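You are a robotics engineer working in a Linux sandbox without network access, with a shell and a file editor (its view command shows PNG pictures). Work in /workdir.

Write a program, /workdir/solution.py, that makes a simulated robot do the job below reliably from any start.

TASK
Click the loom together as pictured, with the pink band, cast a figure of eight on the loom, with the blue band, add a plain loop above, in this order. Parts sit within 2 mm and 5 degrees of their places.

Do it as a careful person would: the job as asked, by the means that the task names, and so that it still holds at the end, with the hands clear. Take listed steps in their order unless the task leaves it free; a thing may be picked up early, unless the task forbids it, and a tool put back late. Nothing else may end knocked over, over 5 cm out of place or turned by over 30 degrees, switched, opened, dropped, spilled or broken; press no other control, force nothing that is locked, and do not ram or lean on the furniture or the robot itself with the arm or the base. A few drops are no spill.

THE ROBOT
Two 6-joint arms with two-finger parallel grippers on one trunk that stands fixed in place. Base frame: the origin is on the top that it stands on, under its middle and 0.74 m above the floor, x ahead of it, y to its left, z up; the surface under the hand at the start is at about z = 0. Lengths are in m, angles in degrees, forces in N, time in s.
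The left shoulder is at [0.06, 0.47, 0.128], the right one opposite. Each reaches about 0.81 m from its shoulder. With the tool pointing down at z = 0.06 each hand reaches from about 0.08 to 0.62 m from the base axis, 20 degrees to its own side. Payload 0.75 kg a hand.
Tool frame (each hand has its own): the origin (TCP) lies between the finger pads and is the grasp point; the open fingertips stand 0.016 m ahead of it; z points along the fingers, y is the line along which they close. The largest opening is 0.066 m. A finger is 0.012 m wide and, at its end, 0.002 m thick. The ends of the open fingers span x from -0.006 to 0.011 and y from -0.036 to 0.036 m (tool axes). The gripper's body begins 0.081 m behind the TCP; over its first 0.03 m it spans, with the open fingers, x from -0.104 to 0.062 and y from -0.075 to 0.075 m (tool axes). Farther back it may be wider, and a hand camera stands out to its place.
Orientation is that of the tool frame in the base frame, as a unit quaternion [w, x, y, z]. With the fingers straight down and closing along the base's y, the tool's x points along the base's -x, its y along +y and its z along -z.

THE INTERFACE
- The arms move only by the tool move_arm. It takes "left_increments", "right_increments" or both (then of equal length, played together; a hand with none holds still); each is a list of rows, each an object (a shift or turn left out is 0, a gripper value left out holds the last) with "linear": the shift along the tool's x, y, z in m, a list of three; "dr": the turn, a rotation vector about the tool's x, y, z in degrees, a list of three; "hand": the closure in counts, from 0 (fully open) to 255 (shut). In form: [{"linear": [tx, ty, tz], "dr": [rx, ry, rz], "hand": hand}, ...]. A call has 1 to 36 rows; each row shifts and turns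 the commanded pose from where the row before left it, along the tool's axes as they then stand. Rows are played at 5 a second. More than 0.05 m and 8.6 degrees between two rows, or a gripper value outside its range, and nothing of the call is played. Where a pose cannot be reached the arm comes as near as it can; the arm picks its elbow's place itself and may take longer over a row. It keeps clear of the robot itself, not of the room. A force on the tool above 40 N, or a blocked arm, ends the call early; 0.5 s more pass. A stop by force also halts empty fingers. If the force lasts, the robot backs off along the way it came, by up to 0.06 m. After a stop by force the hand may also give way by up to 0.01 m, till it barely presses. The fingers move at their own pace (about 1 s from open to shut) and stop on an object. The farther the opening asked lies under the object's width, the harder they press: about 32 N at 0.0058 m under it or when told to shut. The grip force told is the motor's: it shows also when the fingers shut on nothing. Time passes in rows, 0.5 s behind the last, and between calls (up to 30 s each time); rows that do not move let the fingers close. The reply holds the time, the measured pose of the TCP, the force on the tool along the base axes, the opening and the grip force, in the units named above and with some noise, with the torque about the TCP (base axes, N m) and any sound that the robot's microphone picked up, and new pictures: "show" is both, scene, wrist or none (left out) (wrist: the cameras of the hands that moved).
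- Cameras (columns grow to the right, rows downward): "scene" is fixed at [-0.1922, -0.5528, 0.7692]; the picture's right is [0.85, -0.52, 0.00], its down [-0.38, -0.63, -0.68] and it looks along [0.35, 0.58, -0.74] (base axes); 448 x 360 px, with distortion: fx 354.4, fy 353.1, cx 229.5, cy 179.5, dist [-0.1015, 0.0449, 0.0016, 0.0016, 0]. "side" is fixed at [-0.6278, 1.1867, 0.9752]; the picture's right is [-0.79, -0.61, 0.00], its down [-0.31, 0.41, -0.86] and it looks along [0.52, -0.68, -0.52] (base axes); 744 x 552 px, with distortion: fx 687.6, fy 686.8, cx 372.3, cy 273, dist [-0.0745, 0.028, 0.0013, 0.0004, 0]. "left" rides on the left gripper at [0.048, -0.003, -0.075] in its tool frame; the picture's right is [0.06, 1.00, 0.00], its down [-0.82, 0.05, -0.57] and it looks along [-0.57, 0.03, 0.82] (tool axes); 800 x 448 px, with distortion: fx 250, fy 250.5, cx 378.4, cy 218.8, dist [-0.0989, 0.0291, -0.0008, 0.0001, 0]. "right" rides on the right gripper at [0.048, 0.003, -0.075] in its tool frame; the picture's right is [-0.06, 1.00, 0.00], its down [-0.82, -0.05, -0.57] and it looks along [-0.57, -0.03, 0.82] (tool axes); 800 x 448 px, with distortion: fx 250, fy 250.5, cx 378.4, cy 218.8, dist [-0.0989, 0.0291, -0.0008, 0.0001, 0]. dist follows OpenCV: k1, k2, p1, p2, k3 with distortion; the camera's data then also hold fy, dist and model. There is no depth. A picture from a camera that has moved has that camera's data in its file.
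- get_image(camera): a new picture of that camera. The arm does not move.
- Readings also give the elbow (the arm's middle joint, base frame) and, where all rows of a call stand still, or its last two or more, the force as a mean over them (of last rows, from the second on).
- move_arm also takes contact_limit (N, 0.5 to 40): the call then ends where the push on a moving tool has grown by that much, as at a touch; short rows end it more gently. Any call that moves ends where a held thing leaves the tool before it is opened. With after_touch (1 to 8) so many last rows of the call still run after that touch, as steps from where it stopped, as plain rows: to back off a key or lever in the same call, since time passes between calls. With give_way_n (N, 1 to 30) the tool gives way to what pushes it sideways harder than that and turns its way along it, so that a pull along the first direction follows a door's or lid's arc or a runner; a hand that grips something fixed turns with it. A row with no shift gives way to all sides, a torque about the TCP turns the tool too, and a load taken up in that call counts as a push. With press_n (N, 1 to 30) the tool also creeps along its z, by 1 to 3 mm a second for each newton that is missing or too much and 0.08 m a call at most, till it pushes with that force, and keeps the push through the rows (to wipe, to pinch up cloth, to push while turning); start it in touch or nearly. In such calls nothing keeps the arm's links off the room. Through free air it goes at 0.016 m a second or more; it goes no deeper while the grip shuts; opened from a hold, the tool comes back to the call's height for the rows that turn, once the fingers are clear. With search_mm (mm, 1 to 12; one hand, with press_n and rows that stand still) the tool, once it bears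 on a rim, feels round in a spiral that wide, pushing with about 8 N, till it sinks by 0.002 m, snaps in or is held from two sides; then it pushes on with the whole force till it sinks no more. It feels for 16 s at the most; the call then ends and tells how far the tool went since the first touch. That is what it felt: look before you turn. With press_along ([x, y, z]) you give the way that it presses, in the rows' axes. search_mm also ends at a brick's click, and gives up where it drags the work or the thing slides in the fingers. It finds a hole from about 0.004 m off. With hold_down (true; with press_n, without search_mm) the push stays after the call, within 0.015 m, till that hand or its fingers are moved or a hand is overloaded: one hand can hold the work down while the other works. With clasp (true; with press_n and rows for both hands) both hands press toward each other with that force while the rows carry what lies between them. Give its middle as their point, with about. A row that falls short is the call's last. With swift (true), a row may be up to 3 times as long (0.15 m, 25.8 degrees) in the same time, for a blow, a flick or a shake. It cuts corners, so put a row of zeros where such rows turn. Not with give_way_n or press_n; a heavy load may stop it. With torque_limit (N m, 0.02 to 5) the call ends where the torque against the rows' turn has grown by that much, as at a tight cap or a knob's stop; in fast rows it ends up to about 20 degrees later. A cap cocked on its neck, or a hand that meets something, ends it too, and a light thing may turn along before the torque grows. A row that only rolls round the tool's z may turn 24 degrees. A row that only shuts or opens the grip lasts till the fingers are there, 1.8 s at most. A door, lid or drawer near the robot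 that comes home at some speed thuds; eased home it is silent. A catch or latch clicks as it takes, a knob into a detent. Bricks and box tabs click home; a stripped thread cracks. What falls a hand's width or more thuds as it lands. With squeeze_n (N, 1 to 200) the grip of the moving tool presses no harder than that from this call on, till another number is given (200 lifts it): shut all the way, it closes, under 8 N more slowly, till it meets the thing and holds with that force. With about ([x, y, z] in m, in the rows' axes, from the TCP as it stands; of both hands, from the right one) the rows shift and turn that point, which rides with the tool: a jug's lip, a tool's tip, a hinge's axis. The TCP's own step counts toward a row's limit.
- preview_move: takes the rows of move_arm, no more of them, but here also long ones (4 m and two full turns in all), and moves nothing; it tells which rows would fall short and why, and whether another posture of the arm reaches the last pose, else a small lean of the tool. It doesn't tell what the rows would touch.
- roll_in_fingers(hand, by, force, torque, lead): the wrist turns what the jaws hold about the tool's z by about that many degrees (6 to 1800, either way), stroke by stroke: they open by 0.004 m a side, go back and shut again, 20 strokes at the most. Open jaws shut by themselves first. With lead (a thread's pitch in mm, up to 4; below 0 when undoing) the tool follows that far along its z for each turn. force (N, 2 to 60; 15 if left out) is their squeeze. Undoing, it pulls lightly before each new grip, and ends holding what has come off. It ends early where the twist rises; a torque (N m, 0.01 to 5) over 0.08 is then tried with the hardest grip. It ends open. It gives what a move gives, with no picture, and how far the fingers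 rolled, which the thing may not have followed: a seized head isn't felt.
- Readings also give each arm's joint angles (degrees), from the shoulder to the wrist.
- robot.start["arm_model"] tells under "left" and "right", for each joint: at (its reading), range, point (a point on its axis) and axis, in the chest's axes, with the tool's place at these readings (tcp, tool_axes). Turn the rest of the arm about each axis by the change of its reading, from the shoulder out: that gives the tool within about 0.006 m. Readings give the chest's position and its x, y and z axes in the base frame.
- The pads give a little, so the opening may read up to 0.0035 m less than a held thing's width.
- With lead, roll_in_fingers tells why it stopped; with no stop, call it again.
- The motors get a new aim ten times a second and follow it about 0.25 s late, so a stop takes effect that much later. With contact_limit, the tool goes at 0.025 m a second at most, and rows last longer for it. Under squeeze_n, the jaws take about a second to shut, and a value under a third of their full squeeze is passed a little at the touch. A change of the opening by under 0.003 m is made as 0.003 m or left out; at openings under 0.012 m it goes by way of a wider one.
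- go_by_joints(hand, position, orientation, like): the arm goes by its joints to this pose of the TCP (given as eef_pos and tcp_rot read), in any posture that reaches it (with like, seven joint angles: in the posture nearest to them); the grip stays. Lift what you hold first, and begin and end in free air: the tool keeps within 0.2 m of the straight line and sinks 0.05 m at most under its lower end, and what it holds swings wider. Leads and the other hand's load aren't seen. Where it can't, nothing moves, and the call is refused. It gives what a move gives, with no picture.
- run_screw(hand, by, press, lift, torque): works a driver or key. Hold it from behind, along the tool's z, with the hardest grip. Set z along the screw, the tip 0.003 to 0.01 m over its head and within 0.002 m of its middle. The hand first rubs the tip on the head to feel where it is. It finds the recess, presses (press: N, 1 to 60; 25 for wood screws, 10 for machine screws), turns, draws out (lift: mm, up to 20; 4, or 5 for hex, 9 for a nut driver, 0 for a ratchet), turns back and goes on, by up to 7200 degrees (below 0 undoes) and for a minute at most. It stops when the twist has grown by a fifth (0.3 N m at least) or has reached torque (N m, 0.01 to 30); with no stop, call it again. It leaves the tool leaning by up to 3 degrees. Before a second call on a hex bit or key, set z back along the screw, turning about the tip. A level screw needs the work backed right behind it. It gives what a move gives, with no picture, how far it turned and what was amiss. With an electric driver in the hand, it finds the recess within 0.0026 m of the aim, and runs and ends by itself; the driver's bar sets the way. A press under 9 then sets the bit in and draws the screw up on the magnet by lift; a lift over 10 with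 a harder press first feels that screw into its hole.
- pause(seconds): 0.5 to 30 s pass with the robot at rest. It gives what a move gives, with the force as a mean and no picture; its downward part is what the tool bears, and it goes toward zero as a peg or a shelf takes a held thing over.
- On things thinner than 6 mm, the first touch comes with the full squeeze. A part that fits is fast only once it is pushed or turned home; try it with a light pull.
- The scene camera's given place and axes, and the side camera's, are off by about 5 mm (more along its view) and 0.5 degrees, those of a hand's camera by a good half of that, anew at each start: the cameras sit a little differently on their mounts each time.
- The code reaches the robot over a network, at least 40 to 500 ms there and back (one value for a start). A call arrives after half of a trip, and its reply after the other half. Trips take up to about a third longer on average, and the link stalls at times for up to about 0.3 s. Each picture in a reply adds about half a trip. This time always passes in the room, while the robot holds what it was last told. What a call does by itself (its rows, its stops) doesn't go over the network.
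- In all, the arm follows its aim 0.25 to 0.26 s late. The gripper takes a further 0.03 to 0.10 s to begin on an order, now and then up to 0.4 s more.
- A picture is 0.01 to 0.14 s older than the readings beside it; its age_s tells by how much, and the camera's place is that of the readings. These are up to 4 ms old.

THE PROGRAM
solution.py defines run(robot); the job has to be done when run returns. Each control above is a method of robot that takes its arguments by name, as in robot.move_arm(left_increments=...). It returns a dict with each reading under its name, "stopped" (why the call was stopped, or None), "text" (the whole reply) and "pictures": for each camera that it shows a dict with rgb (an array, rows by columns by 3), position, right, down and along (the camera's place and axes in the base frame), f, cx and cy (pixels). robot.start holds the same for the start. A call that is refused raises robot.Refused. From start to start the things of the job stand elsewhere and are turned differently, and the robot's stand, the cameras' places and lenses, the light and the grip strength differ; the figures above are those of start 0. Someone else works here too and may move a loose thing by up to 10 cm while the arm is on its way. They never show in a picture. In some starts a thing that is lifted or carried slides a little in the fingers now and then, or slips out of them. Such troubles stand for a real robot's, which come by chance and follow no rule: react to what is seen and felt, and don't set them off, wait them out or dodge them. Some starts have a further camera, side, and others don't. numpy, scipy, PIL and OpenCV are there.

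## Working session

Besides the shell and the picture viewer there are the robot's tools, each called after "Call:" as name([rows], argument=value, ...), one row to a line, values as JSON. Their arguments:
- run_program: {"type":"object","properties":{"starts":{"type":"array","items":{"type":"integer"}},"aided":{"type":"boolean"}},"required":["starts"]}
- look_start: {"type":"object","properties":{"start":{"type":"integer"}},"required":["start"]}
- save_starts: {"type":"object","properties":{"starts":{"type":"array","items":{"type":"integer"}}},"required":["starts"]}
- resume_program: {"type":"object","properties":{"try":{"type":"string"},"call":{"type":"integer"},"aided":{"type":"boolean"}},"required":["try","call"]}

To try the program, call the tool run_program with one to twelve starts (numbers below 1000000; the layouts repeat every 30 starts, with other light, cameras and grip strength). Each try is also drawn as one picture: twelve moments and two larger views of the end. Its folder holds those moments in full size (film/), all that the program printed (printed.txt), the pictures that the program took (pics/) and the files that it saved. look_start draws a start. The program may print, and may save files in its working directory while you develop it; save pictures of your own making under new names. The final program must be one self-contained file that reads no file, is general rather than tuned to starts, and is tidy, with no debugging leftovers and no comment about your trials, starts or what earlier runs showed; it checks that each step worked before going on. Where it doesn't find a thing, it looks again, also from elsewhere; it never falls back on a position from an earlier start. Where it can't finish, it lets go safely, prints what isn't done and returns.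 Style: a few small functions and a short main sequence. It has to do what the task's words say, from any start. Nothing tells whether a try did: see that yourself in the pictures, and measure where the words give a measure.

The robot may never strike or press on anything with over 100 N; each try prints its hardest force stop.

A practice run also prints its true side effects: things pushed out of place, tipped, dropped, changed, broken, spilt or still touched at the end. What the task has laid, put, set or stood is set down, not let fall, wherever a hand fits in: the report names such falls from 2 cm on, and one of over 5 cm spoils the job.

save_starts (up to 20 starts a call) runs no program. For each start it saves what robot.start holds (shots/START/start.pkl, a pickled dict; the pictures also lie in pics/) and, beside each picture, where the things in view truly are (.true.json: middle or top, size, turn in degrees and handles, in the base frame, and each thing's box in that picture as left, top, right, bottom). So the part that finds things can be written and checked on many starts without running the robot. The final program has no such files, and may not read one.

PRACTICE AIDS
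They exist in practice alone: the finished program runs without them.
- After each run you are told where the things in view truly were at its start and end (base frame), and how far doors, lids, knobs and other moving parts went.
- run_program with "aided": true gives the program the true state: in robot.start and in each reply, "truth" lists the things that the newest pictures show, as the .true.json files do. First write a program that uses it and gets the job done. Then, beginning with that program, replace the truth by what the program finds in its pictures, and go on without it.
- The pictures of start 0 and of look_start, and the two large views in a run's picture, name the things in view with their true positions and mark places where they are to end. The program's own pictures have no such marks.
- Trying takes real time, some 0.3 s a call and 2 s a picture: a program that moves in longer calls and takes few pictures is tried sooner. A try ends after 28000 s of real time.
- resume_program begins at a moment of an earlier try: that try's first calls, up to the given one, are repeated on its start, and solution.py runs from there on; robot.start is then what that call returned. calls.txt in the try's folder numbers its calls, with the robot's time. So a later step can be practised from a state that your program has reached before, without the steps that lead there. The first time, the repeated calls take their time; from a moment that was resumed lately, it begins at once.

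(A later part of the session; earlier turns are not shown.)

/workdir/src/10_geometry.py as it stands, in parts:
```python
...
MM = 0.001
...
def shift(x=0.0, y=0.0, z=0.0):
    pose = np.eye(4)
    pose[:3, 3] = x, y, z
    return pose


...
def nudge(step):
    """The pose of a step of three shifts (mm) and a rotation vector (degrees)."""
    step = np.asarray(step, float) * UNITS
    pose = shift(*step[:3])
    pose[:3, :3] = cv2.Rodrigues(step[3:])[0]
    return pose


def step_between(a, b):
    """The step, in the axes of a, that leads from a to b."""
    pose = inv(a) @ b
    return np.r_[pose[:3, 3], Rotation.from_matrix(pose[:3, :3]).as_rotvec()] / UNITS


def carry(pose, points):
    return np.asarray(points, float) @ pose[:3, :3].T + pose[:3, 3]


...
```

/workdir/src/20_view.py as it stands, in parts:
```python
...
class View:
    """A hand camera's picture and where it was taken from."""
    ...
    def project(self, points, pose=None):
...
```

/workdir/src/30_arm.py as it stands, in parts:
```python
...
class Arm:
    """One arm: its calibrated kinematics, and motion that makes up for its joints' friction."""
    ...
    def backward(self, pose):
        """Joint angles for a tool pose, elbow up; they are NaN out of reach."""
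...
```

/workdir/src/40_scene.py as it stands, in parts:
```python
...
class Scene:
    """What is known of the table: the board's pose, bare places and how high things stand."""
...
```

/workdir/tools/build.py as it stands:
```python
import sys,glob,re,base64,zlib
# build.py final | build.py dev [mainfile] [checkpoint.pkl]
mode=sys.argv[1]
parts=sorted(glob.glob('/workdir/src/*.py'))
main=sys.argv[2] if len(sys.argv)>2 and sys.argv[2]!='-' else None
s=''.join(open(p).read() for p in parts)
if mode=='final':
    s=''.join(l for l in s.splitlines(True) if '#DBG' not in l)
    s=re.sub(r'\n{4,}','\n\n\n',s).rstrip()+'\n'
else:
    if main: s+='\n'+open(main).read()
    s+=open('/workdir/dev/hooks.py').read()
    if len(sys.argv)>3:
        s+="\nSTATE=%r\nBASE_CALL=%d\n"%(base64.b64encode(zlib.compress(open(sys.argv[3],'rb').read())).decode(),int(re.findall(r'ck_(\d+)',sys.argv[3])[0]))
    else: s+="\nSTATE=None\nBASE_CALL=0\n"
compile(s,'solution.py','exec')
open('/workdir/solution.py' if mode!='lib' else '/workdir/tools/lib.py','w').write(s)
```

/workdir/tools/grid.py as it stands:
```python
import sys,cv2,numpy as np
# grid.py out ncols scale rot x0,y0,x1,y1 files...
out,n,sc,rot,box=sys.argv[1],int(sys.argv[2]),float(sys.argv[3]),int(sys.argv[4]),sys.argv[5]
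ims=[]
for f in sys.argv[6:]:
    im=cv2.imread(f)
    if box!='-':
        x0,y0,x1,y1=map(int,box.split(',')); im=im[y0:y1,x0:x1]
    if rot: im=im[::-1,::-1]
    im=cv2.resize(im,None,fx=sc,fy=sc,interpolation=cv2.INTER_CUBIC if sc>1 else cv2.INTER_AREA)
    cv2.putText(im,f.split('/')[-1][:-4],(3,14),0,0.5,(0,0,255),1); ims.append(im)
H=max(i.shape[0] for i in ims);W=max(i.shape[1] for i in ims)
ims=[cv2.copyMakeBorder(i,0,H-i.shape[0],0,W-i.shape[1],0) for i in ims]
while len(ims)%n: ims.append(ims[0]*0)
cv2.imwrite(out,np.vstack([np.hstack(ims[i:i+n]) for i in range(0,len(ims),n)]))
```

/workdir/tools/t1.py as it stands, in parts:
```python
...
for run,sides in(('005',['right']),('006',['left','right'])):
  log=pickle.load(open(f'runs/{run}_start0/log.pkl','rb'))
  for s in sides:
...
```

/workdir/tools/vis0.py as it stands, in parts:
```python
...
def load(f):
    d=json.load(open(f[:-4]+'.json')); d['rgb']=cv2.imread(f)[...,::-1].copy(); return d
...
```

View /workdir/start0/pics/000_scene.png

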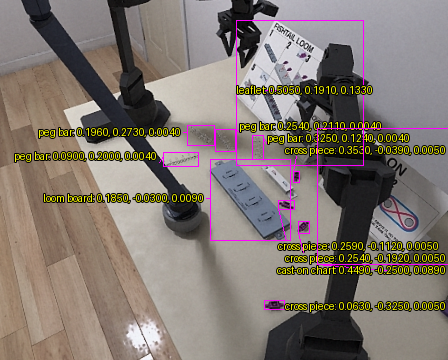

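```bash
cd /workdir && ls runs/007_start0 runs/007_start0/pics runs/006_start0/pics runs/005_start0/pics v; cat runs/007_start0/printed.txt; cat tools/vis0.py
```

```text
runs/005_start0/pics:
000_left.json
000_left.png
000_right.json
000_right.png
000_scene.json
000_scene.png
000_side.json
000_side.png
005_left.json
005_left.png
007_left.json
007_left.png
008_left.json
008_left.png
009_left.json
009_left.png
012_left.json
012_left.png
015_left.json
015_left.png
016_left.json
016_left.png
017_left.json
017_left.png
019_left.json
019_left.png
020_left.json
020_left.png
022_left.json
022_left.png
023_left.json
023_left.png
025_left.json
025_left.png
026_left.json
026_left.png
028_left.json
028_left.png
029_left.json
029_left.png
030_left.json
030_left.png
032_left.json
032_left.png
033_left.json
033_left.png
119_right.json
119_right.png
121_right.json
121_right.png
122_right.json
122_right.png
123_right.json
123_right.png
124_right.json
124_right.png
126_right.json
126_right.png
127_right.json
127_right.png
128_right.json
128_right.png
129_right.json
129_right.png
131_right.json
131_right.png
132_right.json
132_right.png
133_right.json
133_right.png
134_right.json
134_right.png
136_right.json
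136_right.png

runs/006_start0/pics:
000_left.json
000_left.png
000_right.json
000_right.png
000_scene.json
000_scene.png
000_side.json
000_side.png
005_left.json
005_left.png
006_left.json
006_left.png
007_left.json
007_left.png
009_left.json
009_left.png
010_left.json
010_left.png
011_left.json
011_left.png
016_right.json
016_right.png
018_right.json
018_right.png
019_right.json
019_right.png
020_right.json
020_right.png
022_right.json
022_right.png
023_right.json
023_right.png
027_right.json
027_right.png
030_right.json
030_right.png
033_right.json
033_right.png
035_right.json
035_right.png
038_right.json
038_right.png
040_right.json
040_right.png
042_right.json
042_right.png
042_scene.json
042_scene.png
044_right.json
044_right.png
044_scene.json
044_scene.png
046_left.json
046_left.png
048_left.json
048_left.png
049_left.json
049_left.png
051_left.json
051_left.png
052_left.json
052_left.png
054_left.json
054_left.png
055_left.json
055_left.png
057_left.json
057_left.png
059_left.json
059_left.png
061_left.json
061_left.png
062_left.json
062_left.png
063_left.json
063_left.png
065_left.json
065_left.png

runs/007_start0:
calls.txt
ck_58.pkl
film
film.png
log.pkl
pics
printed.txt
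solution.py

runs/007_start0/pics:
000_left.json
000_left.png
000_right.json
000_right.png
000_scene.json
000_scene.png
000_side.json
000_side.png
005_left.json
005_left.png
007_left.json
007_left.png
010_left.json
010_left.png
012_left.json
012_left.png
016_right.json
016_right.png
018_right.json
018_right.png
021_right.json
021_right.png
023_right.json
023_right.png
026_left.json
026_left.png
029_left.json
029_left.png
031_left.json
031_left.png
034_left.json
034_left.png
036_left.json
036_left.png
039_left.json
039_left.png
041_left.json
041_left.png
044_left.json
044_left.png
046_left.json
046_left.png
050_right.json
050_right.png
053_right.json
053_right.png
055_right.json
055_right.png
058_right.json
058_right.png
060_right.json
060_right.png
062_right.json
062_right.png
065_right.json
065_right.png
068_right.json
068_right.png
070_right.json
070_right.png

v:
a.png
b.png
c.png
cal5.pkl
cal5b.pkl
fing.pkl
m.png
m1.png
m2.png
survey.txt
calib 23 21 24 211.2 [ 0.91 -0.04  0.15 -3.7   0.21 -0.52 -1.26  0.59  2.97 -0.12  0.25 -0.21 -1.51  0.11 -0.46  3.06  1.32 -1.2   0.55 -3.   -2.36 -0.04 -0.24  0.17 -2.09  1.03 -0.12]
calib 23 21 24 104.9 [ 1.01 -0.05  0.2  -3.8   0.16 -0.37 -1.38  0.56  2.96 -0.14  0.27 -0.21 -1.46  0.11 -0.47  3.07  1.32 -1.17  0.54 -3.01 -2.36 -0.04 -0.24  0.18 -2.47  1.2  -0.11]
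calib 23 21 24 95.1 [ 1.03 -0.05  0.2  -3.8   0.15 -0.37 -1.39  0.56  2.97 -0.14  0.27 -0.21 -1.45  0.09 -0.43  3.07  1.31 -1.17  0.53 -2.99 -2.35 -0.04 -0.23  0.18 -2.62  1.14 -0.12]
checkpoint prepared call 58 t 104.4
[185.38 -26.86   0.  ] -0.11755995200940225
cpu 4
import numpy as np, cv2, json
from scipy.spatial.transform import Rotation as Rot
def load(f):
    d=json.load(open(f[:-4]+'.json')); d['rgb']=cv2.imread(f)[...,::-1].copy(); return d
def T_(R=np.eye(3),p=(0,0,0)):
    T=np.eye(4); T[:3,:3]=R; T[:3,3]=p; return T
def exp6(v): return T_(cv2.Rodrigues(np.array(v[3:],float))[0],v[:3])
def log6(T): return np.r_[T[:3,3],cv2.Rodrigues(T[:3,:3])[0].ravel()]
def ap(T,P): return P@T[:3,:3].T+T[:3,3]
inv=np.linalg.inv
def campose(d):
    R=np.array([d['right'],d['down'],d['along']]).T; u,_,v=np.linalg.svd(R); return T_(u@v,d['position'])
def proj(d,C):
    z=np.maximum(C[...,2],1e-3); x=C[...,0]/z; y=C[...,1]/z; k1,k2,p1,p2,k3=d['dist']; r=x*x+y*y
    g=1+r*(k1+r*(k2+r*k3))
    return np.stack([d['cx']+d['f']*(x*g+2*p1*x*y+p2*(r+2*x*x)),d['cy']+d['fy']*(y*g+p1*(r+2*y*y)+2*p2*x*y)],-1)
def rays(d,uv):
    K=np.array([[d['f'],0,d['cx']],[0,d['fy'],d['cy']],[0,0,1]])
    n=cv2.undistortPointsIter(np.array(uv,float).reshape(-1,1,2),K,np.array(d['dist'],float),None,None,(3,50,1e-9)).reshape(-1,2)
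    return np.c_[n,np.ones(len(n))]
def samp(img,uv):
    return cv2.remap(img,uv[...,0].astype(np.float32),uv[...,1].astype(np.float32),cv2.INTER_LINEAR,borderValue=0)
def ortho(d,Tcam,x0,x1,y0,y1,z,res):
    # picture: up=+x, left=+y
    X,Y=np.meshgrid(np.arange(x1,x0,-res),np.arange(y1,y0,-res),indexing='ij')
    uv=proj(d,ap(inv(Tcam),np.stack([X,Y,X*0+z],-1)))
    return cv2.remap(d['rgb'],uv[...,0].astype(np.float32),uv[...,1].astype(np.float32),cv2.INTER_CUBIC)
def outline(eye,W,L,H):
    P=[];Tn=[];N=[];K=[]
    for ax,half,other in((0,W,L),(1,L,W)):
        for s in(-1,1):
            t=np.arange(-other+0.004,other-0.003,0.002)
            if ax==1: t=t[abs(t)>0.015]
            z=0 if s*eye[ax]>half else H
            p=np.zeros((len(t),3));p[:,ax]=s*half;p[:,1-ax]=t;p[:,2]=z
            n=np.zeros(3);n[ax]=s;tt=np.zeros(3);tt[1-ax]=1
            P.append(p);N+= [n]*len(t);Tn+=[tt]*len(t);K+=[ax*4+(s>0)*2+(z>0)]*len(t)
    return np.vstack(P),np.array(Tn),np.array(N),np.array(K)
def edges(d,Tc,P,Tn,N,reach):
    Ti=inv(Tc);C=ap(Ti,P);uv=proj(d,C);t=proj(d,ap(Ti,P+1e-4*Tn))-uv;n=np.c_[t[:,1],-t[:,0]];n/=np.linalg.norm(n,axis=1)[:,None]+1e-12
    n*=np.sign(((proj(d,ap(Ti,P+1e-4*N))-uv)*n).sum(1))[:,None]
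    s=np.arange(-reach-4,reach+4.1,0.5)
    I=samp(d['rgb'].astype(np.float32),uv[:,None]+s[None,:,None]*n[:,None])
    c=np.log(I[...,2]+4)-np.log(I[...,0]+4); b=I.mean(-1)
    k=6
    g=c[:,:-2*k]-c[:,2*k:]; okk=(c[:,:-2*k]>0.12)&(c[:,2*k:]<0.0)&(b[:,2*k:]>45)&(b[:,:-2*k]>35)
    g2=(c[:,k-2:-k-2]-c[:,k+2:-k+2])*okk
    j=g2.argmax(1);i=np.arange(len(P));ok=(g2[i,j]>0.08)&(C[:,2]>0.02)&(uv[:,0]>8)&(uv[:,0]<792)&(uv[:,1]>8)&(uv[:,1]<440)
    w=c[i[:,None],j[:,None]+np.arange(2*k+1)];f=(w-w[:,-1:])/(w[:,:1]-w[:,-1:]+1e-9)
    off=s[j]+0.5*(np.clip(f,0,1).sum(1)-0.5)
    return uv+off[:,None]*n,n,ok
def fitboard(d,T0,dims,reaches=(40,25,12,6,4,3)):
    T=T0.copy()
    for reach in reaches:
        P,Tn,N,K=outline(T[:3,3],*dims);m,n,ok=edges(d,T,P,Tn,N,reach);P,m,n,K=P[ok],m[ok],n[ok],K[ok]
        for it in range(4):
            f=lambda T:((proj(d,ap(inv(T),P))-m)*n).sum(1)
            r=f(T);J=np.stack([(f(T@exp6(e*1e-5))-r)/1e-5 for e in np.eye(6)],1)
            w=1/(1+(r/(reach/4))**2);Wp=np.diag(1/np.array([.01]*3+[.07]*3)**2)*(4 if reach>6 else 0.3)
            Hs=J.T@(w[:,None]*J)+Wp
            T=T@exp6(-np.linalg.solve(Hs,J.T@(w*r)+Wp@log6(inv(T0)@T)))
    return T,(P,m,n,K,f(T),Hs)
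```

```bash
cd /workdir && python3 tools/grid.py v/a.png 3 0.6 1 - runs/006_start0/pics/0[0-3]*_[lr]*.png && python3 tools/grid.py v/b.png 3 0.6 1 - runs/006_start0/pics/0[4-6]*_[lr]*.png
```

```text
(no output)
```

View /workdir/v/a.png

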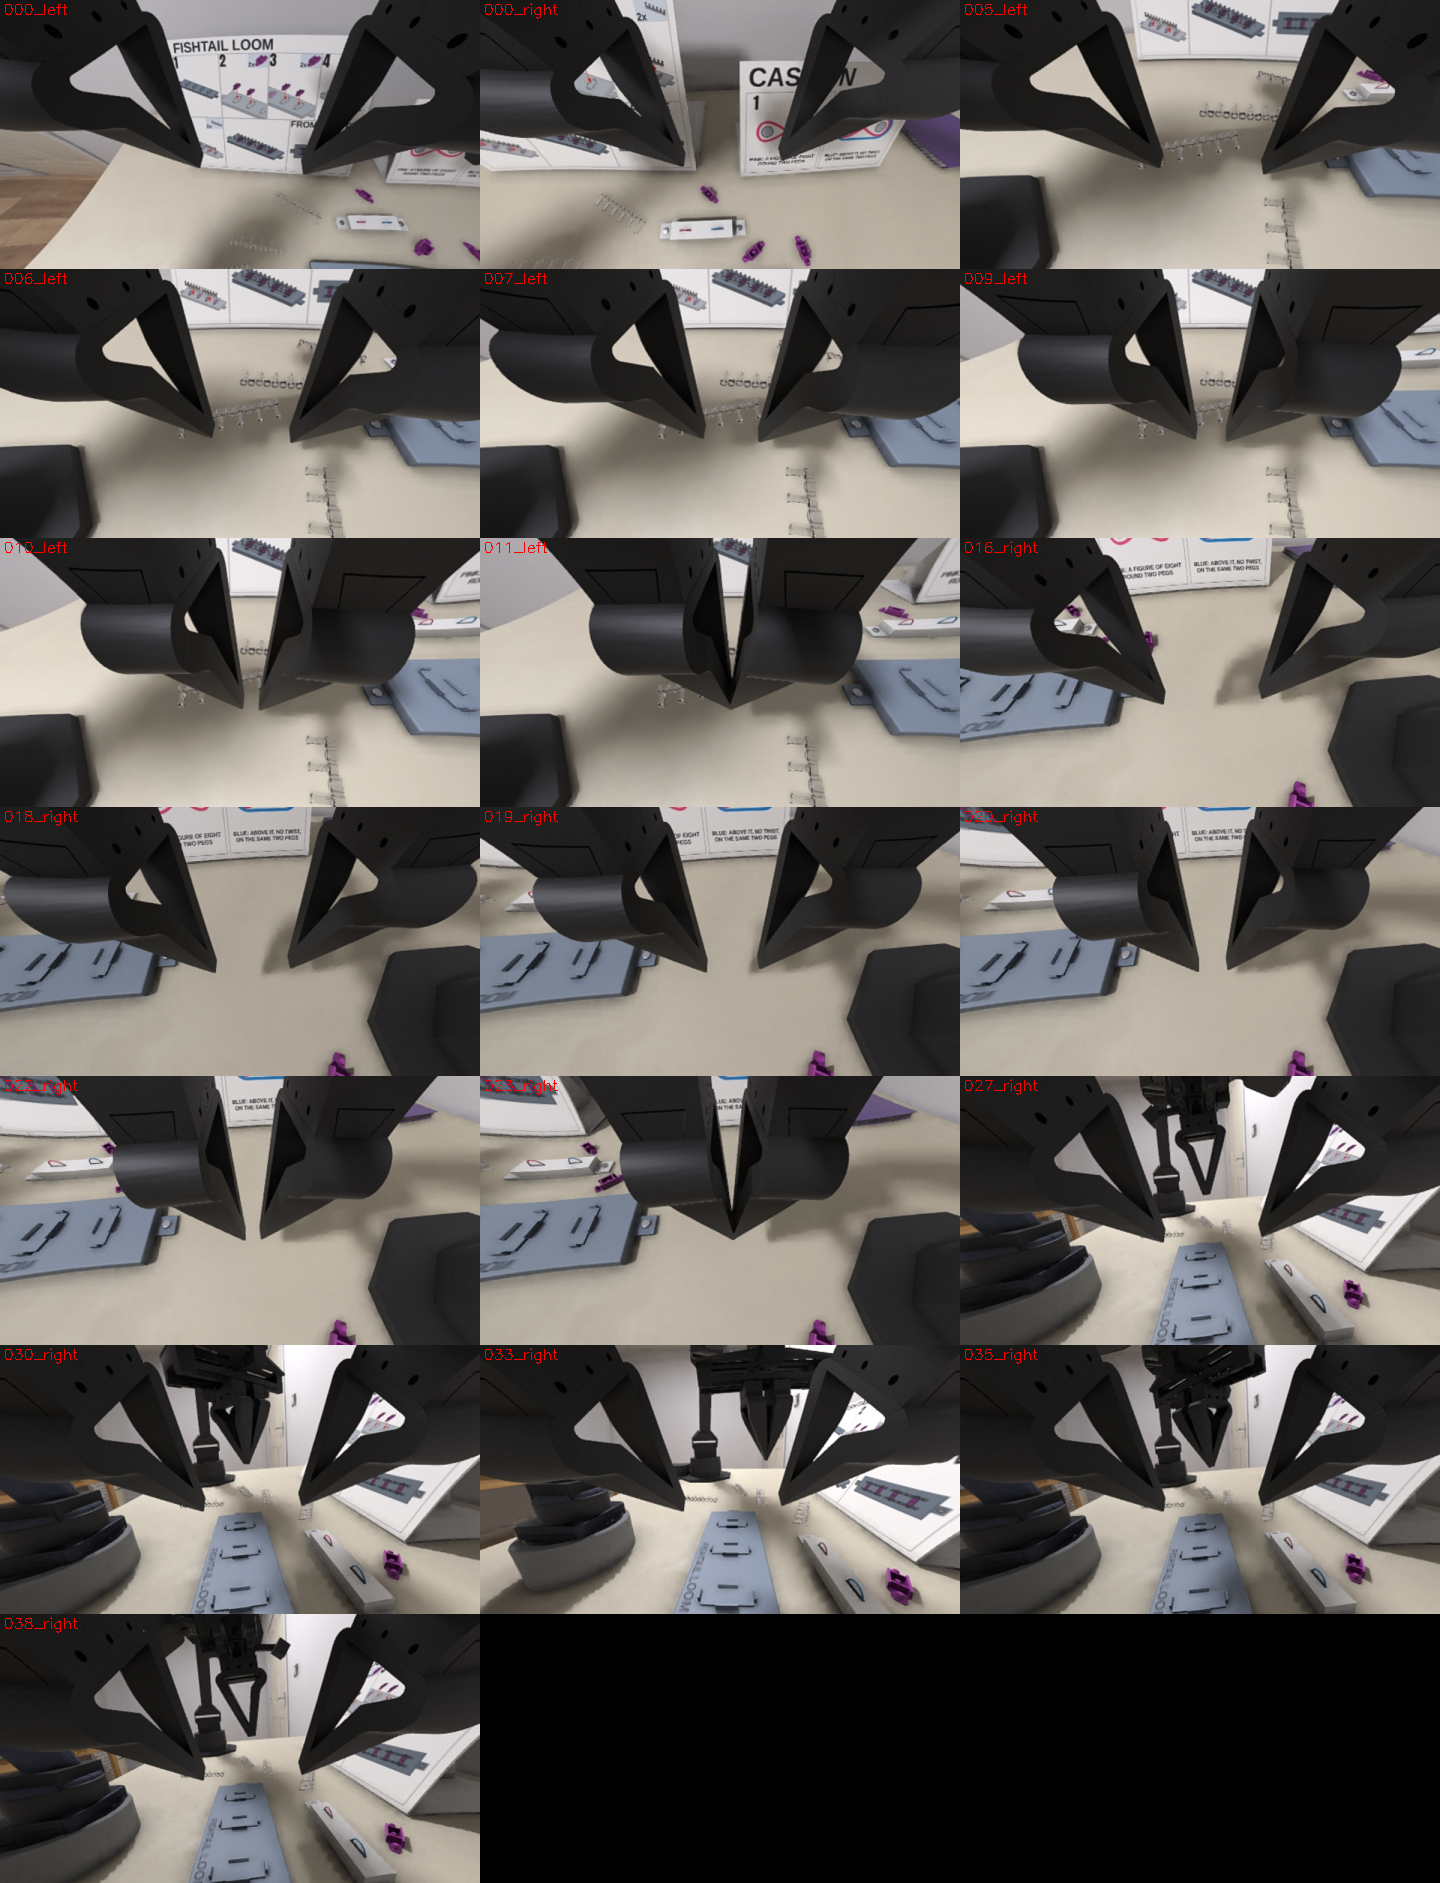

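View /workdir/v/b.png

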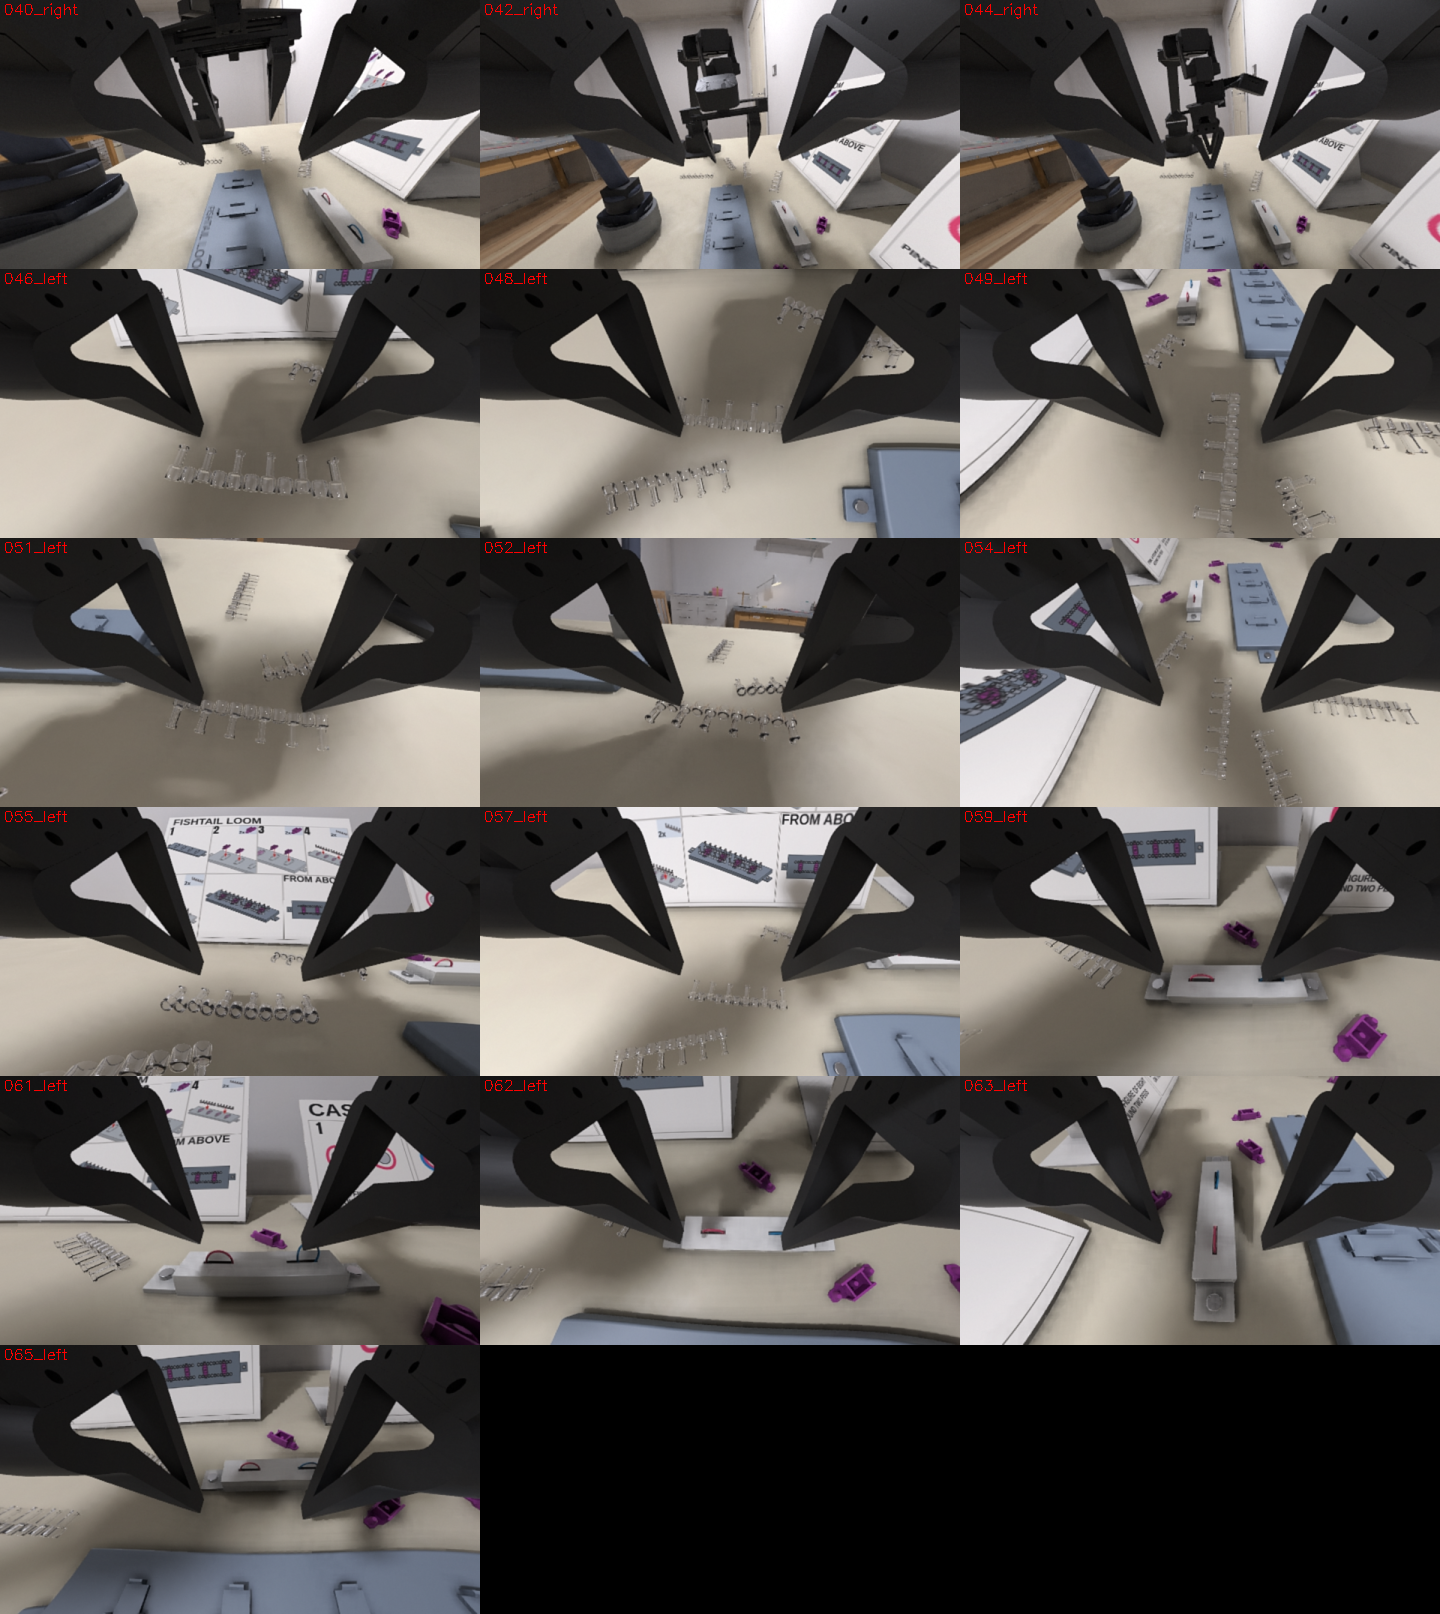

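```bash
cd /workdir && python3 tools/build.py lib && cat > tools/common.py <<'EOF'
import sys, pickle, glob, json, os
sys.path.insert(0, '/workdir/tools')
import numpy as np, cv2
import lib
from lib import *
np.set_printoptions(precision=2, suppress=True, linewidth=200)
def rundir(r):
    return r if os.path.isdir(str(r)) else sorted(glob.glob('/workdir/runs/%s*' % r))[-1]
def loadrun(r):
    d = rundir(r)
    log = pickle.load(open(d + '/log.pkl', 'rb'))
    pics = {s[0]: [f for f in sorted(glob.glob(d + '/pics/*_%s.png' % s), key=lambda f: int(os.path.basename(f).split('_')[0])) if not os.path.basename(f).startswith('000_')] for s in ('left', 'right')}
    views = {}
    for st in log['views']:
        v = View.__new__(View); v.__dict__.update(st)
        a = Arm.__new__(Arm); a.__dict__.update(st['arm']); v.arm = a
        v.file = pics[v.name[0]][int(v.name[1:]) - 1]
        v.rgb = cv2.imread(v.file)[..., ::-1].astype(np.float32)
        views[v.name] = v
    return log, views
def loadck(r, n=None):
    d = rundir(r)
    fs = sorted(glob.glob(d + '/ck_*.pkl'), key=lambda f: int(f.split('_')[-1][:-4]))
    st = pickle.load(open(fs[-1] if n is None else (d + '/ck_%d.pkl' % n if n > 20 else fs[n]), 'rb'))
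    sc = Scene.__new__(Scene); sc.__dict__.update(st['rest']); sc.arms = []
    for x in st['arms']:
        a = Arm.__new__(Arm); a.__dict__.update(x); sc.arms.append(a)
    return sc
def ortho(v, frame, x0, x1, y0, y1, z, res, pose=None):
    X, Y = np.meshgrid(np.arange(x1, x0, -res), np.arange(y1, y0, -res), indexing='ij')
    uv = np.float32(v.project(carry(frame, np.stack([X, Y, X * 0 + z], -1)), pose))
    return cv2.remap(v.rgb, uv[..., 0], uv[..., 1], cv2.INTER_CUBIC)
def save(name, im):
    cv2.imwrite('/workdir/v/' + name + '.png', np.clip(im, 0, 255).astype(np.uint8)[..., ::-1] if im.ndim == 3 else np.clip(im, 0, 255).astype(np.uint8))
def tile(ims, n, labels=None):
    ims = [np.ascontiguousarray(np.clip(i if i.ndim == 3 else np.dstack([i] * 3), 0, 255).astype(np.uint8)) for i in ims]
    if labels is not None:
        for i, l in zip(ims, labels): cv2.putText(i, str(l), (3, 13), 0, 0.45, (255, 0, 0), 1)
    H = max(i.shape[0] for i in ims) + 2; W = max(i.shape[1] for i in ims) + 2
    ims = [cv2.copyMakeBorder(i, 0, H - i.shape[0], 0, W - i.shape[1], 0) for i in ims]
    while len(ims) % n: ims.append(ims[0] * 0)
    return np.vstack([np.hstack(ims[i:i + n]) for i in range(0, len(ims), n)])
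def crop(v, centre, half, scale, pts=None, pose=None, rot=True):
    """crop round a 3D point (or pixel), enlarged, with 3D points drawn"""
    c = v.project(np.array(centre, float), pose) if len(centre) == 3 else np.array(centre, float)
    hx, hy = (half, half) if np.isscalar(half) else half
    M = np.array([[scale, 0, (hx - c[0]) * scale], [0, scale, (hy - c[1]) * scale]], float)
    im = np.clip(cv2.warpAffine(v.rgb, M, (int(2 * hx * scale), int(2 * hy * scale)), flags=cv2.INTER_CUBIC), 0, 255).astype(np.uint8)
    if pts is not None:
        for p in v.project(np.array(pts, float), pose):
            q = M @ np.r_[p, 1]; cv2.circle(im, (int(round(q[0] * 16)), int(round(q[1] * 16))), 16, (0, 255, 0), -1, cv2.LINE_AA, 4)
    return np.ascontiguousarray(im[::-1, ::-1]) if rot else im
EOF
cat > tools/t6.py <<'EOF'
from common import *
for r in ('007_start0','007_start17'):
    log,V=loadrun(r); sc=loadck(r)
    print(r)
    for name,own,seen,w in log['extra']['sights']:
        v=V[name]
        if not own:
            m=step_between(seen, inv(sc.board)@v.pose); print(name,'board',m,'w',np.round(np.linalg.norm(w@m),1), np.round(v.joints))
    ms=np.array([(step_between(seen,V[name].arm.mount),w@step_between(seen,V[name].arm.mount)) for name,own,seen,w in log['extra']['sights'] if own]); print('fingers',np.abs(ms).mean(0))
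    T=log['trace']
    for side in ('left','right'):
        for j in range(6):
            e=np.array([((t[2][j]-t[3][j])*t[4][j], t[4][j]) for t in T if t[0]==side and abs(t[3][j]-t[1][j])>1 and t[4][j]!=0])
            if len(e): print(side,j+1,'lag +',np.round(e[e[:,1]>0,0],2),' -',np.round(e[e[:,1]<0,0],2))
EOF
python3 tools/t6.py
```

```text
Traceback (most recent call last):
  File "/workdir/tools/t6.py", line 1, in <module>
    from common import *
  File "/workdir/tools/common.py", line 4, in <module>
    import lib
  File "/workdir/tools/lib.py", line 576, in <module>
    _run = run
           ^^^
NameError: name 'run' is not defined
```

```bash
cd /workdir && sed -i 's/^_run = run$/_run = globals().get("run")/' dev/hooks.py && python3 tools/build.py lib && python3 tools/t6.py
```

```text
007_start0
l3 board [-0.61 -0.87  0.45  0.17  0.23 -0.12] w 3.3 [65. -6. 99. -0. 86. 65.]
l4 board [-3.16 -1.12  3.94  0.16  0.12 -0.48] w 7.9 [ 90. -17. 112.  -1.  85.  91.]
r2 board [-0.52  0.03 -0.1   0.06 -0.22 -0.22] w 2.6 [52. 12. 78. -0. 90. 52.]
r3 board [-1.68  0.37  1.56  0.22  0.05  0.12] w 2.8 [ 65.  -6. 100.  -0.  86.  65.]
r4 board [-1.59  3.8   5.05  0.76  0.59  0.33] w 6.5 [ 90. -18. 112.  -1.  86.  90.]
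l6 board [-0.86  0.27  0.31  0.11  0.2   0.19] w 2.0 [  64.   22.   90.   17.   78. -121.]
l7 board [-0.79  0.24  0.1   0.09  0.24  0.17] w 2.0 [  84.   13.  109.  -31.   39. -120.]
l8 board [-0.95  0.61  3.9   0.07 -0.17  0.06] w 7.8 [ 56. -17. 138.  17.  43. -45.]
l9 board [-0.06 -0.71 -0.15 -0.19 -0.01  0.18] w 1.8 [ 72.  18.  96.   8.  48. -22.]
l10 board [ 0.47 -1.54 -0.03 -0.41 -0.08 -0.01] w 3.1 [ 76.  43.  59.  -7. 107. -14.]
l11 board [-0.09 -0.46 -0.21  0.1   0.04  0.01] w 1.5 [61. 41. 63. 26. 92. 59.]
l12 board [ 0.31  0.25 -0.11 -0.05  0.13 -0.07] w 1.5 [ 83.  26.  81. -22.  71.  90.]
l13 board [-0.17 -0.34  0.43 -0.02  0.06  0.09] w 1.4 [ 69.  10. 112.  20.  30. 144.]
r6 board [ 0.45  0.03  1.21  0.11 -0.16 -0.3 ] w 2.3 [  60.   13.  103.   17.   75. -126.]
r7 board [-0.12 -1.04 -0.18  0.13 -0.23  0.07] w 3.1 [  83.    4.  121.  -33.   35. -117.]
r8 board [0.69 1.07 3.07 0.23 0.01 0.1 ] w 3.3 [ 46. -27. 145.  20.  48. -56.]
r9 board [ 0.17  0.7   1.34  0.03 -0.01  0.04] w 2.0 [ 70.   9. 110.   9.  44. -26.]
r10 board [-0.89 -1.62 -0.36 -0.09  0.35  0.04] w 3.1 [ 77.  46.  53.  -7. 110. -14.]
r11 board [ 0.03  0.12  0.25  0.11  0.01 -0.23] w 2.1 [53. 21. 97. 25. 82. 46.]
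r12 board [-3.41  0.52  2.34  0.25  0.86  0.4 ] w 8.1 [ 82.  17.  98. -23.  65.  92.]
r13 board [-0.63 -1.22 -0.    0.23  0.12 -0.26] w 4.1 [ 66.   2. 124.  26.  29. 135.]
fingers [[0.25 0.15 0.2  0.07 0.11 0.04]
 [0.23 0.3  0.3  0.33 0.38 0.22]]
left 1 lag + [ 0.6  -0.22  0.16 -0.31  0.36  0.15  0.43  0.09  0.06]  - [-0.23  0.48  0.17  0.16  0.15 -0.92]
left 2 lag + [ 0.26  0.58 -0.3   0.32  0.93  0.28  0.58  0.7   0.54]  - [0.69 0.76 0.66 0.27 0.83 0.72 0.57]
left 3 lag + [ 0.27  0.74 -0.11  0.44  0.2  -0.22  0.91  0.57]  - [ 0.37  0.62  0.21  0.93  0.47 -0.2   1.06  0.87]
left 4 lag + [-0.73  1.33 -0.69  0.09  0.32]  - [ 0.09  0.09  0.17 -0.16  0.55  1.32]
left 5 lag + [0.29 0.55 0.75 0.08 0.17 0.86 0.37]  - [0.34 0.19 0.7  0.16 0.72 0.09 0.6  0.43]
left 6 lag + [ 0.47  0.02 -0.09 -0.48  0.31  1.29  0.22  0.41  0.2   0.16  0.63]  - [-0.3  -0.15  0.79  0.19 -0.63]
right 1 lag + [ 0.37 -0.14 -0.1  -0.19  0.16  0.16 -0.04  0.21 -0.14]  - [-0.92  0.05 -0.22 -0.09  0.03 -0.71]
right 2 lag + [0.43 0.6  0.39 0.48 0.88 0.11 0.98 0.76 0.71]  - [0.72 0.75 0.15 0.16 1.24 0.63 1.09]
right 3 lag + [ 0.39  0.41 -0.09  0.58  0.35  0.96  0.55]  - [0.7  0.3  0.69 1.   0.53 0.55 0.56 1.1 ]
right 4 lag + [-0.87 -0.48  1.37 -0.65 -0.28 -0.35]  - [-0.22 -0.04 -0.43  0.27 -0.31  0.48  1.09]
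right 5 lag + [ 0.06 -0.05  0.31  0.03  0.51  0.04  0.12  0.22]  - [ 0.05  0.16  0.37 -0.08  0.45  0.7   0.38]
right 6 lag + [-0.01 -0.02  0.    0.12  0.1   1.19 -0.24  0.5  -0.32  0.45]  - [-0.95  0.21  0.86  0.04 -0.63 -0.43]
007_start17
l3 board [ 0.18 -0.4  -0.06  0.07  0.09  0.02] w 1.3 [ 65.  -5. 100.  -1.  86.  65.]
l4 board [-3.59  0.7   8.12  0.49 -0.06 -0.07] w 11.0 [ 91. -17. 111.  -0.  86.  91.]
r3 board [-0.3  -0.25  0.24  0.06 -0.2  -0.11] w 2.2 [ 65.  -5. 100.  -1.  86.  65.]
r4 board [-3.7   2.32  4.71  0.55  0.52  0.47] w 6.5 [ 90. -17. 111.  -1.  86.  91.]
l6 board [-1.17  0.42  0.36  0.12  0.23  0.05] w 2.1 [  72.   27.   82.   18.   79. -112.]
l7 board [-0.18 -1.3   2.14  0.02  0.44  0.06] w 3.9 [ 82.  -6. 116.  -0.  70. -98.]
l8 board [-1.25 -0.49  4.17  0.23  0.05  0.11] w 8.1 [ 73. -12. 133.  10.  40. -24.]
l9 board [-0.5  -0.02  0.07  0.09  0.14  0.12] w 0.9 [ 81.  24.  85.   4.  51. -11.]
l10 board [-0.5   0.63 -0.25 -0.13  0.22  0.19] w 2.1 [82. 46. 38. -0. 96. -8.]
l11 board [-3.13 -0.85 -2.35 -0.16  0.06  0.26] w 7.0 [69. 47. 51. 28. 94. 68.]
l12 board [ 0.21 -0.93  0.63  0.07  0.02 -0.01] w 2.5 [77. 22. 79. -0. 79. 77.]
l13 board [-0.45 -0.08 -0.27  0.02  0.08  0.21] w 1.8 [ 79.  16. 104.  10.  31. 162.]
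r6 board [ 0.07  0.07  0.33 -0.07 -0.09  0.07] w 1.1 [  73.  -37.  142.   -1.   76. -106.]
r7 board [-1.   -1.49  0.21  0.28 -0.08  0.43] w 5.6 [  94.  -18.  146.  -38.   38. -103.]
r8 board [-1.25 -0.27 -0.42 -0.13  0.16 -0.23] w 3.2 [ 81.   9. 110.   0.  61. -99.]
r9 board [ 0.4   1.34  3.83  0.07 -0.    0.03] w 3.4 [ 46. -46. 156.  18.  55. -52.]
r10 board [ 0.05 -0.77 -0.31 -0.12 -0.03 -0.01] w 1.5 [81. 33. 78. -5. 99. -8.]
r11 board [ 0.84 -0.75 -0.44 -0.16  0.14 -0.16] w 2.8 [ 55.   9. 115.  26.  77.  45.]
r12 board [-2.9   1.25  3.01  0.64  0.6   0.55] w 8.6 [ 89.   7. 111. -23.  63. 100.]
r13 board [-0.71 -1.99  0.74  0.16  0.13 -0.15] w 5.1 [ 72.  -9. 138.  22.  25. 144.]
fingers [[0.23 0.19 0.16 0.06 0.07 0.03]
 [0.23 0.3  0.25 0.24 0.26 0.28]]
left 1 lag + [ 0.41  0.08  0.02 -0.82  0.06  0.22  0.04  0.2   0.07  0.01]  - [-0.48 -0.45  0.19  0.06 -1.56]
left 2 lag + [ 0.79  0.55 -0.49  0.09  0.37  1.66  0.74  1.16  0.32]  - [0.94 0.92 0.69 0.72 1.08 0.87 0.9 ]
left 3 lag + [0.53 0.46 0.3  0.1  0.7  0.48 0.23 0.51]  - [0.8  0.23 0.77 1.02 0.09 1.7  0.38 1.24]
left 4 lag + [-1.2   1.52 -0.42 -0.3   0.8 ]  - [ 0.06 -0.75 -0.13 -0.2   0.02  0.04  0.22  1.88]
left 5 lag + [-0.12  0.2   0.78 -0.26  1.16 -0.17  0.1   0.7 ]  - [ 0.07  0.32 -0.34  0.27 -0.3   0.59]
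left 6 lag + [ 0.28 -0.15  0.41 -0.97  0.19  0.75 -0.35  0.51  0.31  0.25 -0.51  0.58]  - [-0.53 -0.72  1.1  -1.48]
right 1 lag + [ 0.13 -0.14 -0.23  0.01 -0.25 -0.36  0.51  0.01]  - [-1.03  0.45  0.35 -0.44  0.07 -0.13 -0.56]
right 2 lag + [ 0.13  0.76 -0.41  0.93  0.92  0.8   0.18  0.99 -0.  ]  - [0.6  0.9  0.27 0.47 1.19 0.89 1.22]
right 3 lag + [-0.06  0.25  0.21 -0.19  0.59  0.13  1.07  0.53]  - [0.31 0.35 0.3  0.14 0.87 0.69 0.45 0.66]
right 4 lag + [-0.87 -0.74  0.23 -1.   -0.24  0.03]  - [-0.2  -0.96  0.18 -0.   -0.29 -0.29  0.97]
right 5 lag + [-0.02 -0.27  0.63  0.65  0.31  0.6   0.14]  - [ 0.    0.5   0.11 -0.05  0.24  0.5   1.24  0.5 ]
right 6 lag + [ 0.21 -0.37  0.08 -0.26 -0.38  0.4   0.03  0.36 -0.08 -0.68]  - [-0.84  0.05  1.27 -1.3  -0.35 -0.52]
```

```bash
cd /workdir && cat > tools/t7.py <<'EOF'
from common import *
log,V=loadrun('007_start0'); sc=loadck('007_start0')
C=log['calls']
print(C[3][0],C[3][2].keys()); print(C[4][2]['text'][:1500])
def pose(o,s):
    p=shift(*o[s+'_eef_pos']); p[:3,:3]=Rotation.from_quat(np.roll(o[s+'_tcp_rot'],-1)).as_matrix(); return p
A=dict(left=sc.arms[0],right=sc.arms[1])
for i,(k,kw,o) in enumerate(C):
    if k=='get_image' and C[i-1][0]=='move_arm':
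        s=kw['camera']; 
        if s+'_eef_pos' in o: print(i,s,o['t']-C[i-1][2]['t'],A[s].backward(pose(o,s))-A[s].backward(pose(C[i-1][2],s)))
# lag with pure integration of the commands
st=pickle.load(open('/workdir/shots/0/start.pkl','rb'))
for s in ('left','right'):
    a=A[s]
    def res(x,show=False):
        cmd=pose(st,s)@nudge(x[:6]); out=[];q0=a.backward(cmd); sense=np.zeros(6); play=q0.copy()
        for k,kw,o in C:
            if k=='move_arm' and s+'_increments' in kw:
                for r in kw[s+'_increments']:
                    cmd=cmd@nudge(np.r_[np.array(r.get('linear',[0,0,0]))/MM,r.get('dr',[0,0,0])]); q=a.backward(cmd)
                    play=np.clip(play,q-x[6:12],q+x[6:12])
                e=a.backward(pose(o,s))-play; out.append(e)
                if show: print(e,'  lead',q-play)
        return np.ravel(out)
    f=least_squares(res,np.r_[np.zeros(6),a.slack]); print(s,f.x, np.std(f.fun.reshape(-1,6),0)); 
    if s=='left': res(f.x,True)
EOF
python3 tools/t7.py
```

```text
get_image dict_keys(['stopped', 'text', 'taken'])
t: 11.2
left_eef_pos: [0.3183, 0.138, 0.2062]
left_tcp_rot: [-0.002, 0.001, 1.0, 0.004]
left_wrist_force: [-2.4, 3.5, -3.0]
left_wrist_torque: [-0.1, -0.05, -0.02]
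left_width: 0.0659
left_finger_force: 0.0
left_joint angles: [52.2, 12.4, 0.0, 78.1, -0.1, 90.1, 52.0]
left_elbow: [0.1349, 0.373, 0.4082]
right_eef_pos: [0.2674, -0.4704, 0.2401]
right_tcp_rot: [-0.001, -0.001, 1.0, 0.011]
right_wrist_force: [2.2, 0.1, 0.7]
right_wrist_torque: [-0.04, -0.06, 0.04]
right_width: 0.0659
right_finger_force: 0.0
right_joint angles: [-1.2, -28.6, 0.0, 114.9, 1.2, 94.0, -1.3]
right_elbow: [-0.032, -0.468, 0.4198]
left joints allow a turn about the tool's z of: [220.0, -120.0]
chest position: [-0.0, -0.0001, 0.1281]
chest axes: [[1.0, 0.0, 0.0], [0.0, 1.0, 0.0], [0.0, 0.0, 1.0]]
left [-0.22  0.31 -1.34  0.11 -0.3  -0.12  0.12  0.75  0.54  0.27  0.36  0.16] [0.21 0.34 0.16 0.44 0.16 0.34]
[-0.21  0.14  0.26  0.55  0.08 -0.44]   lead [-0.12 -0.75  0.54  0.27 -0.36 -0.16]
[-0.39  0.19  0.14  0.51 -0.12 -0.65]   lead [ 0.12  0.75 -0.54 -0.27 -0.36  0.16]
[ 0.04  0.33  0.25  0.49  0.02 -0.29]   lead [ 0.12  0.75 -0.54  0.18  0.36  0.16]
[-0.13  0.58 -0.12  0.23  0.3  -0.13]   lead [ 0.12 -0.75  0.54  0.09 -0.36  0.16]
[ 0.25  0.16  0.29 -0.09  0.07  0.51]   lead [ 0.12 -0.75  0.54  0.21 -0.36  0.16]
[-0.17  0.48 -0.04  0.66  0.07 -0.5 ]   lead [-0.12  0.75 -0.54  0.27 -0.36 -0.16]
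[-0.01  0.29  0.11  0.01  0.19  0.09]   lead [ 0.12  0.75 -0.54  0.27  0.36 -0.16]
[-0.02  0.32  0.2   0.36  0.29 -0.58]   lead [ 0.12  0.75  0.54 -0.27 -0.36  0.16]
[ 0.26 -0.1   0.18 -0.26  0.37 -0.1 ]   lead [-0.12 -0.75  0.54  0.27  0.36  0.16]
[ 0.02  0.16  0.36 -0.33  0.24 -0.02]   lead [ 0.12  0.75 -0.54 -0.27  0.36  0.16]
[ 0.11  0.54  0.   -0.3   0.07  0.04]   lead [ 0.12  0.75 -0.54 -0.27  0.36 -0.16]
[ 0.25  0.91  0.52 -0.32 -0.22 -0.2 ]   lead [-0.12  0.75  0.54  0.27 -0.36  0.16]
[ 0.14  1.28  0.09 -0.06  0.09 -0.31]   lead [ 0.12 -0.75  0.54 -0.27 -0.36  0.16]
[ 0.25  0.86 -0.04 -0.97  0.36  0.51]   lead [-0.12 -0.75  0.54  0.27 -0.36  0.1 ]
[ 0.06  0.51  0.32 -0.36  0.05 -0.03]   lead [-0.12 -0.75 -0.54 -0.27  0.36  0.16]
[-0.43  0.19  0.22  0.49 -0.02 -0.49]   lead [-0.12  0.75 -0.54 -0.27  0.36 -0.16]
right [ 0.14 -1.19 -3.83 -0.43 -0.25  0.11  0.04  0.79  0.62  0.13  0.25  0.12] [0.19 0.32 0.19 0.36 0.14 0.28]
```

```bash
cd /workdir && cat runs/007_start0/pics/012_left.json; echo; cat > tools/t8.py <<'EOF'
from common import *
log,V=loadrun('007_start0'); sc=loadck('007_start0')
st=pickle.load(open('/workdir/shots/0/start.pkl','rb'))
def cam(p):
    c=shift(*p['position']); c[:3,:3]=Rotation.from_matrix(np.c_[p['right'],p['down'],p['along']]).as_matrix(); return c
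def pose(o,s):
    p=shift(*o[s+'_eef_pos']); p[:3,:3]=Rotation.from_quat(np.roll(o[s+'_tcp_rot'],-1)).as_matrix(); return p
for s in('left','right'):
    ms=[step_between(np.eye(4),inv(pose(S,s))@cam(S['pictures'][s])) for S in [pickle.load(open('/workdir/shots/%d/start.pkl'%i,'rb')) for i in range(10)]]
    print(s,np.mean(ms,0),np.std(ms,0))
print({k:v for k,v in st['pictures']['left'].items() if k!='rgb'})
for n,v in V.items():
    s=v.arm.side; m=inv(pose(st,s))@cam(st['pictures'][s])
    print(n,v.arm.backward(cam(json.load(open(v.file[:-4]+'.json')))@inv(m))-v.joints)
EOF
python3 tools/t8.py
```

```text
{"position": [0.0119, 0.1995, 0.2823], "right": [-0.0624, 0.998, -0.0013], "down": [0.8102, 0.0514, 0.584], "along": [0.5829, 0.0353, -0.8118], "f": 250.0, "cx": 378.4, "cy": 218.8, "fy": 250.5, "dist": [-0.0989, 0.0291, -0.0008, 0.0001, 0], "model": "radial", "age_s": 0.053}
left [ 47.66  -2.78 -74.61 -28.11 -26.45  83.65] [0.28 0.39 0.19 0.07 0.05 0.06]
right [ 47.5    2.9  -75.04 -26.83 -28.54  90.22] [0.26 0.33 0.16 0.04 0.05 0.05]
{'position': array([0.24, 0.2 , 0.37]), 'right': array([-0.06,  1.  ,  0.01]), 'down': array([0.82, 0.04, 0.57]), 'along': array([ 0.57,  0.04, -0.82]), 'f': 250.0, 'cx': 378.4, 'cy': 218.8, 'fy': 250.5, 'dist': array([-0.1 ,  0.03, -0.  ,  0.  ,  0.  ]), 'model': 'radial', 'age_s': 0.044}
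l1 [-0.01  0.08 -0.02  0.13 -0.03 -0.03]
l2 [ 0.03  0.07 -0.07 -0.01 -0.06  0.08]
l3 [ 0.04 -0.04  0.06 -0.04 -0.15  0.01]
l4 [-0.01 -0.06  0.11  0.01 -0.18 -0.  ]
r1 [ 0.04 -0.1   0.12  0.   -0.22  0.03]
r2 [ 0.06 -0.13  0.18 -0.07 -0.19  0.06]
r3 [ 0.03 -0.14  0.16 -0.03 -0.17  0.02]
r4 [ 0.17 -0.09  0.1  -0.11 -0.01  0.24]
l5 [-0.49  0.17 -0.44  0.21 -0.16 -0.31]
l6 [-0.11  0.14 -0.14  0.07  0.22 -0.1 ]
l7 [ 0.    0.03  0.04 -0.18  0.12  0.22]
l8 [-0.36 -0.04  0.16  0.5  -0.03 -0.3 ]
l9 [-0.01  0.01 -0.01  0.02  0.05  0.12]
l10 [-0.01  0.14 -0.2   0.04  0.2   0.  ]
l11 [-0.03  0.05 -0.09  0.01 -0.06  0.06]
l12 [-0.01 -0.06  0.21 -0.12 -0.3   0.16]
l13 [-0.08 -0.12  0.12 -0.   -0.07  0.14]
r5 [-0.43  0.24 -0.51  0.18 -0.25 -0.19]
r6 [-0.03  0.05 -0.08  0.07  0.17  0.01]
r7 [ 0.13  0.01 -0.01 -0.    0.21  0.09]
r8 [-0.2  -0.    0.05  0.29  0.05 -0.37]
r9 [-0.06 -0.03  0.01  0.2  -0.01 -0.16]
r10 [-0.01  0.02 -0.14  0.06  0.03  0.05]
r11 [-0.05 -0.18  0.2   0.02 -0.2  -0.01]
r12 [ 0.07  0.02  0.02 -0.15 -0.01  0.13]
r13 [-0.03 -0.04  0.07  0.    0.06  0.24]
```

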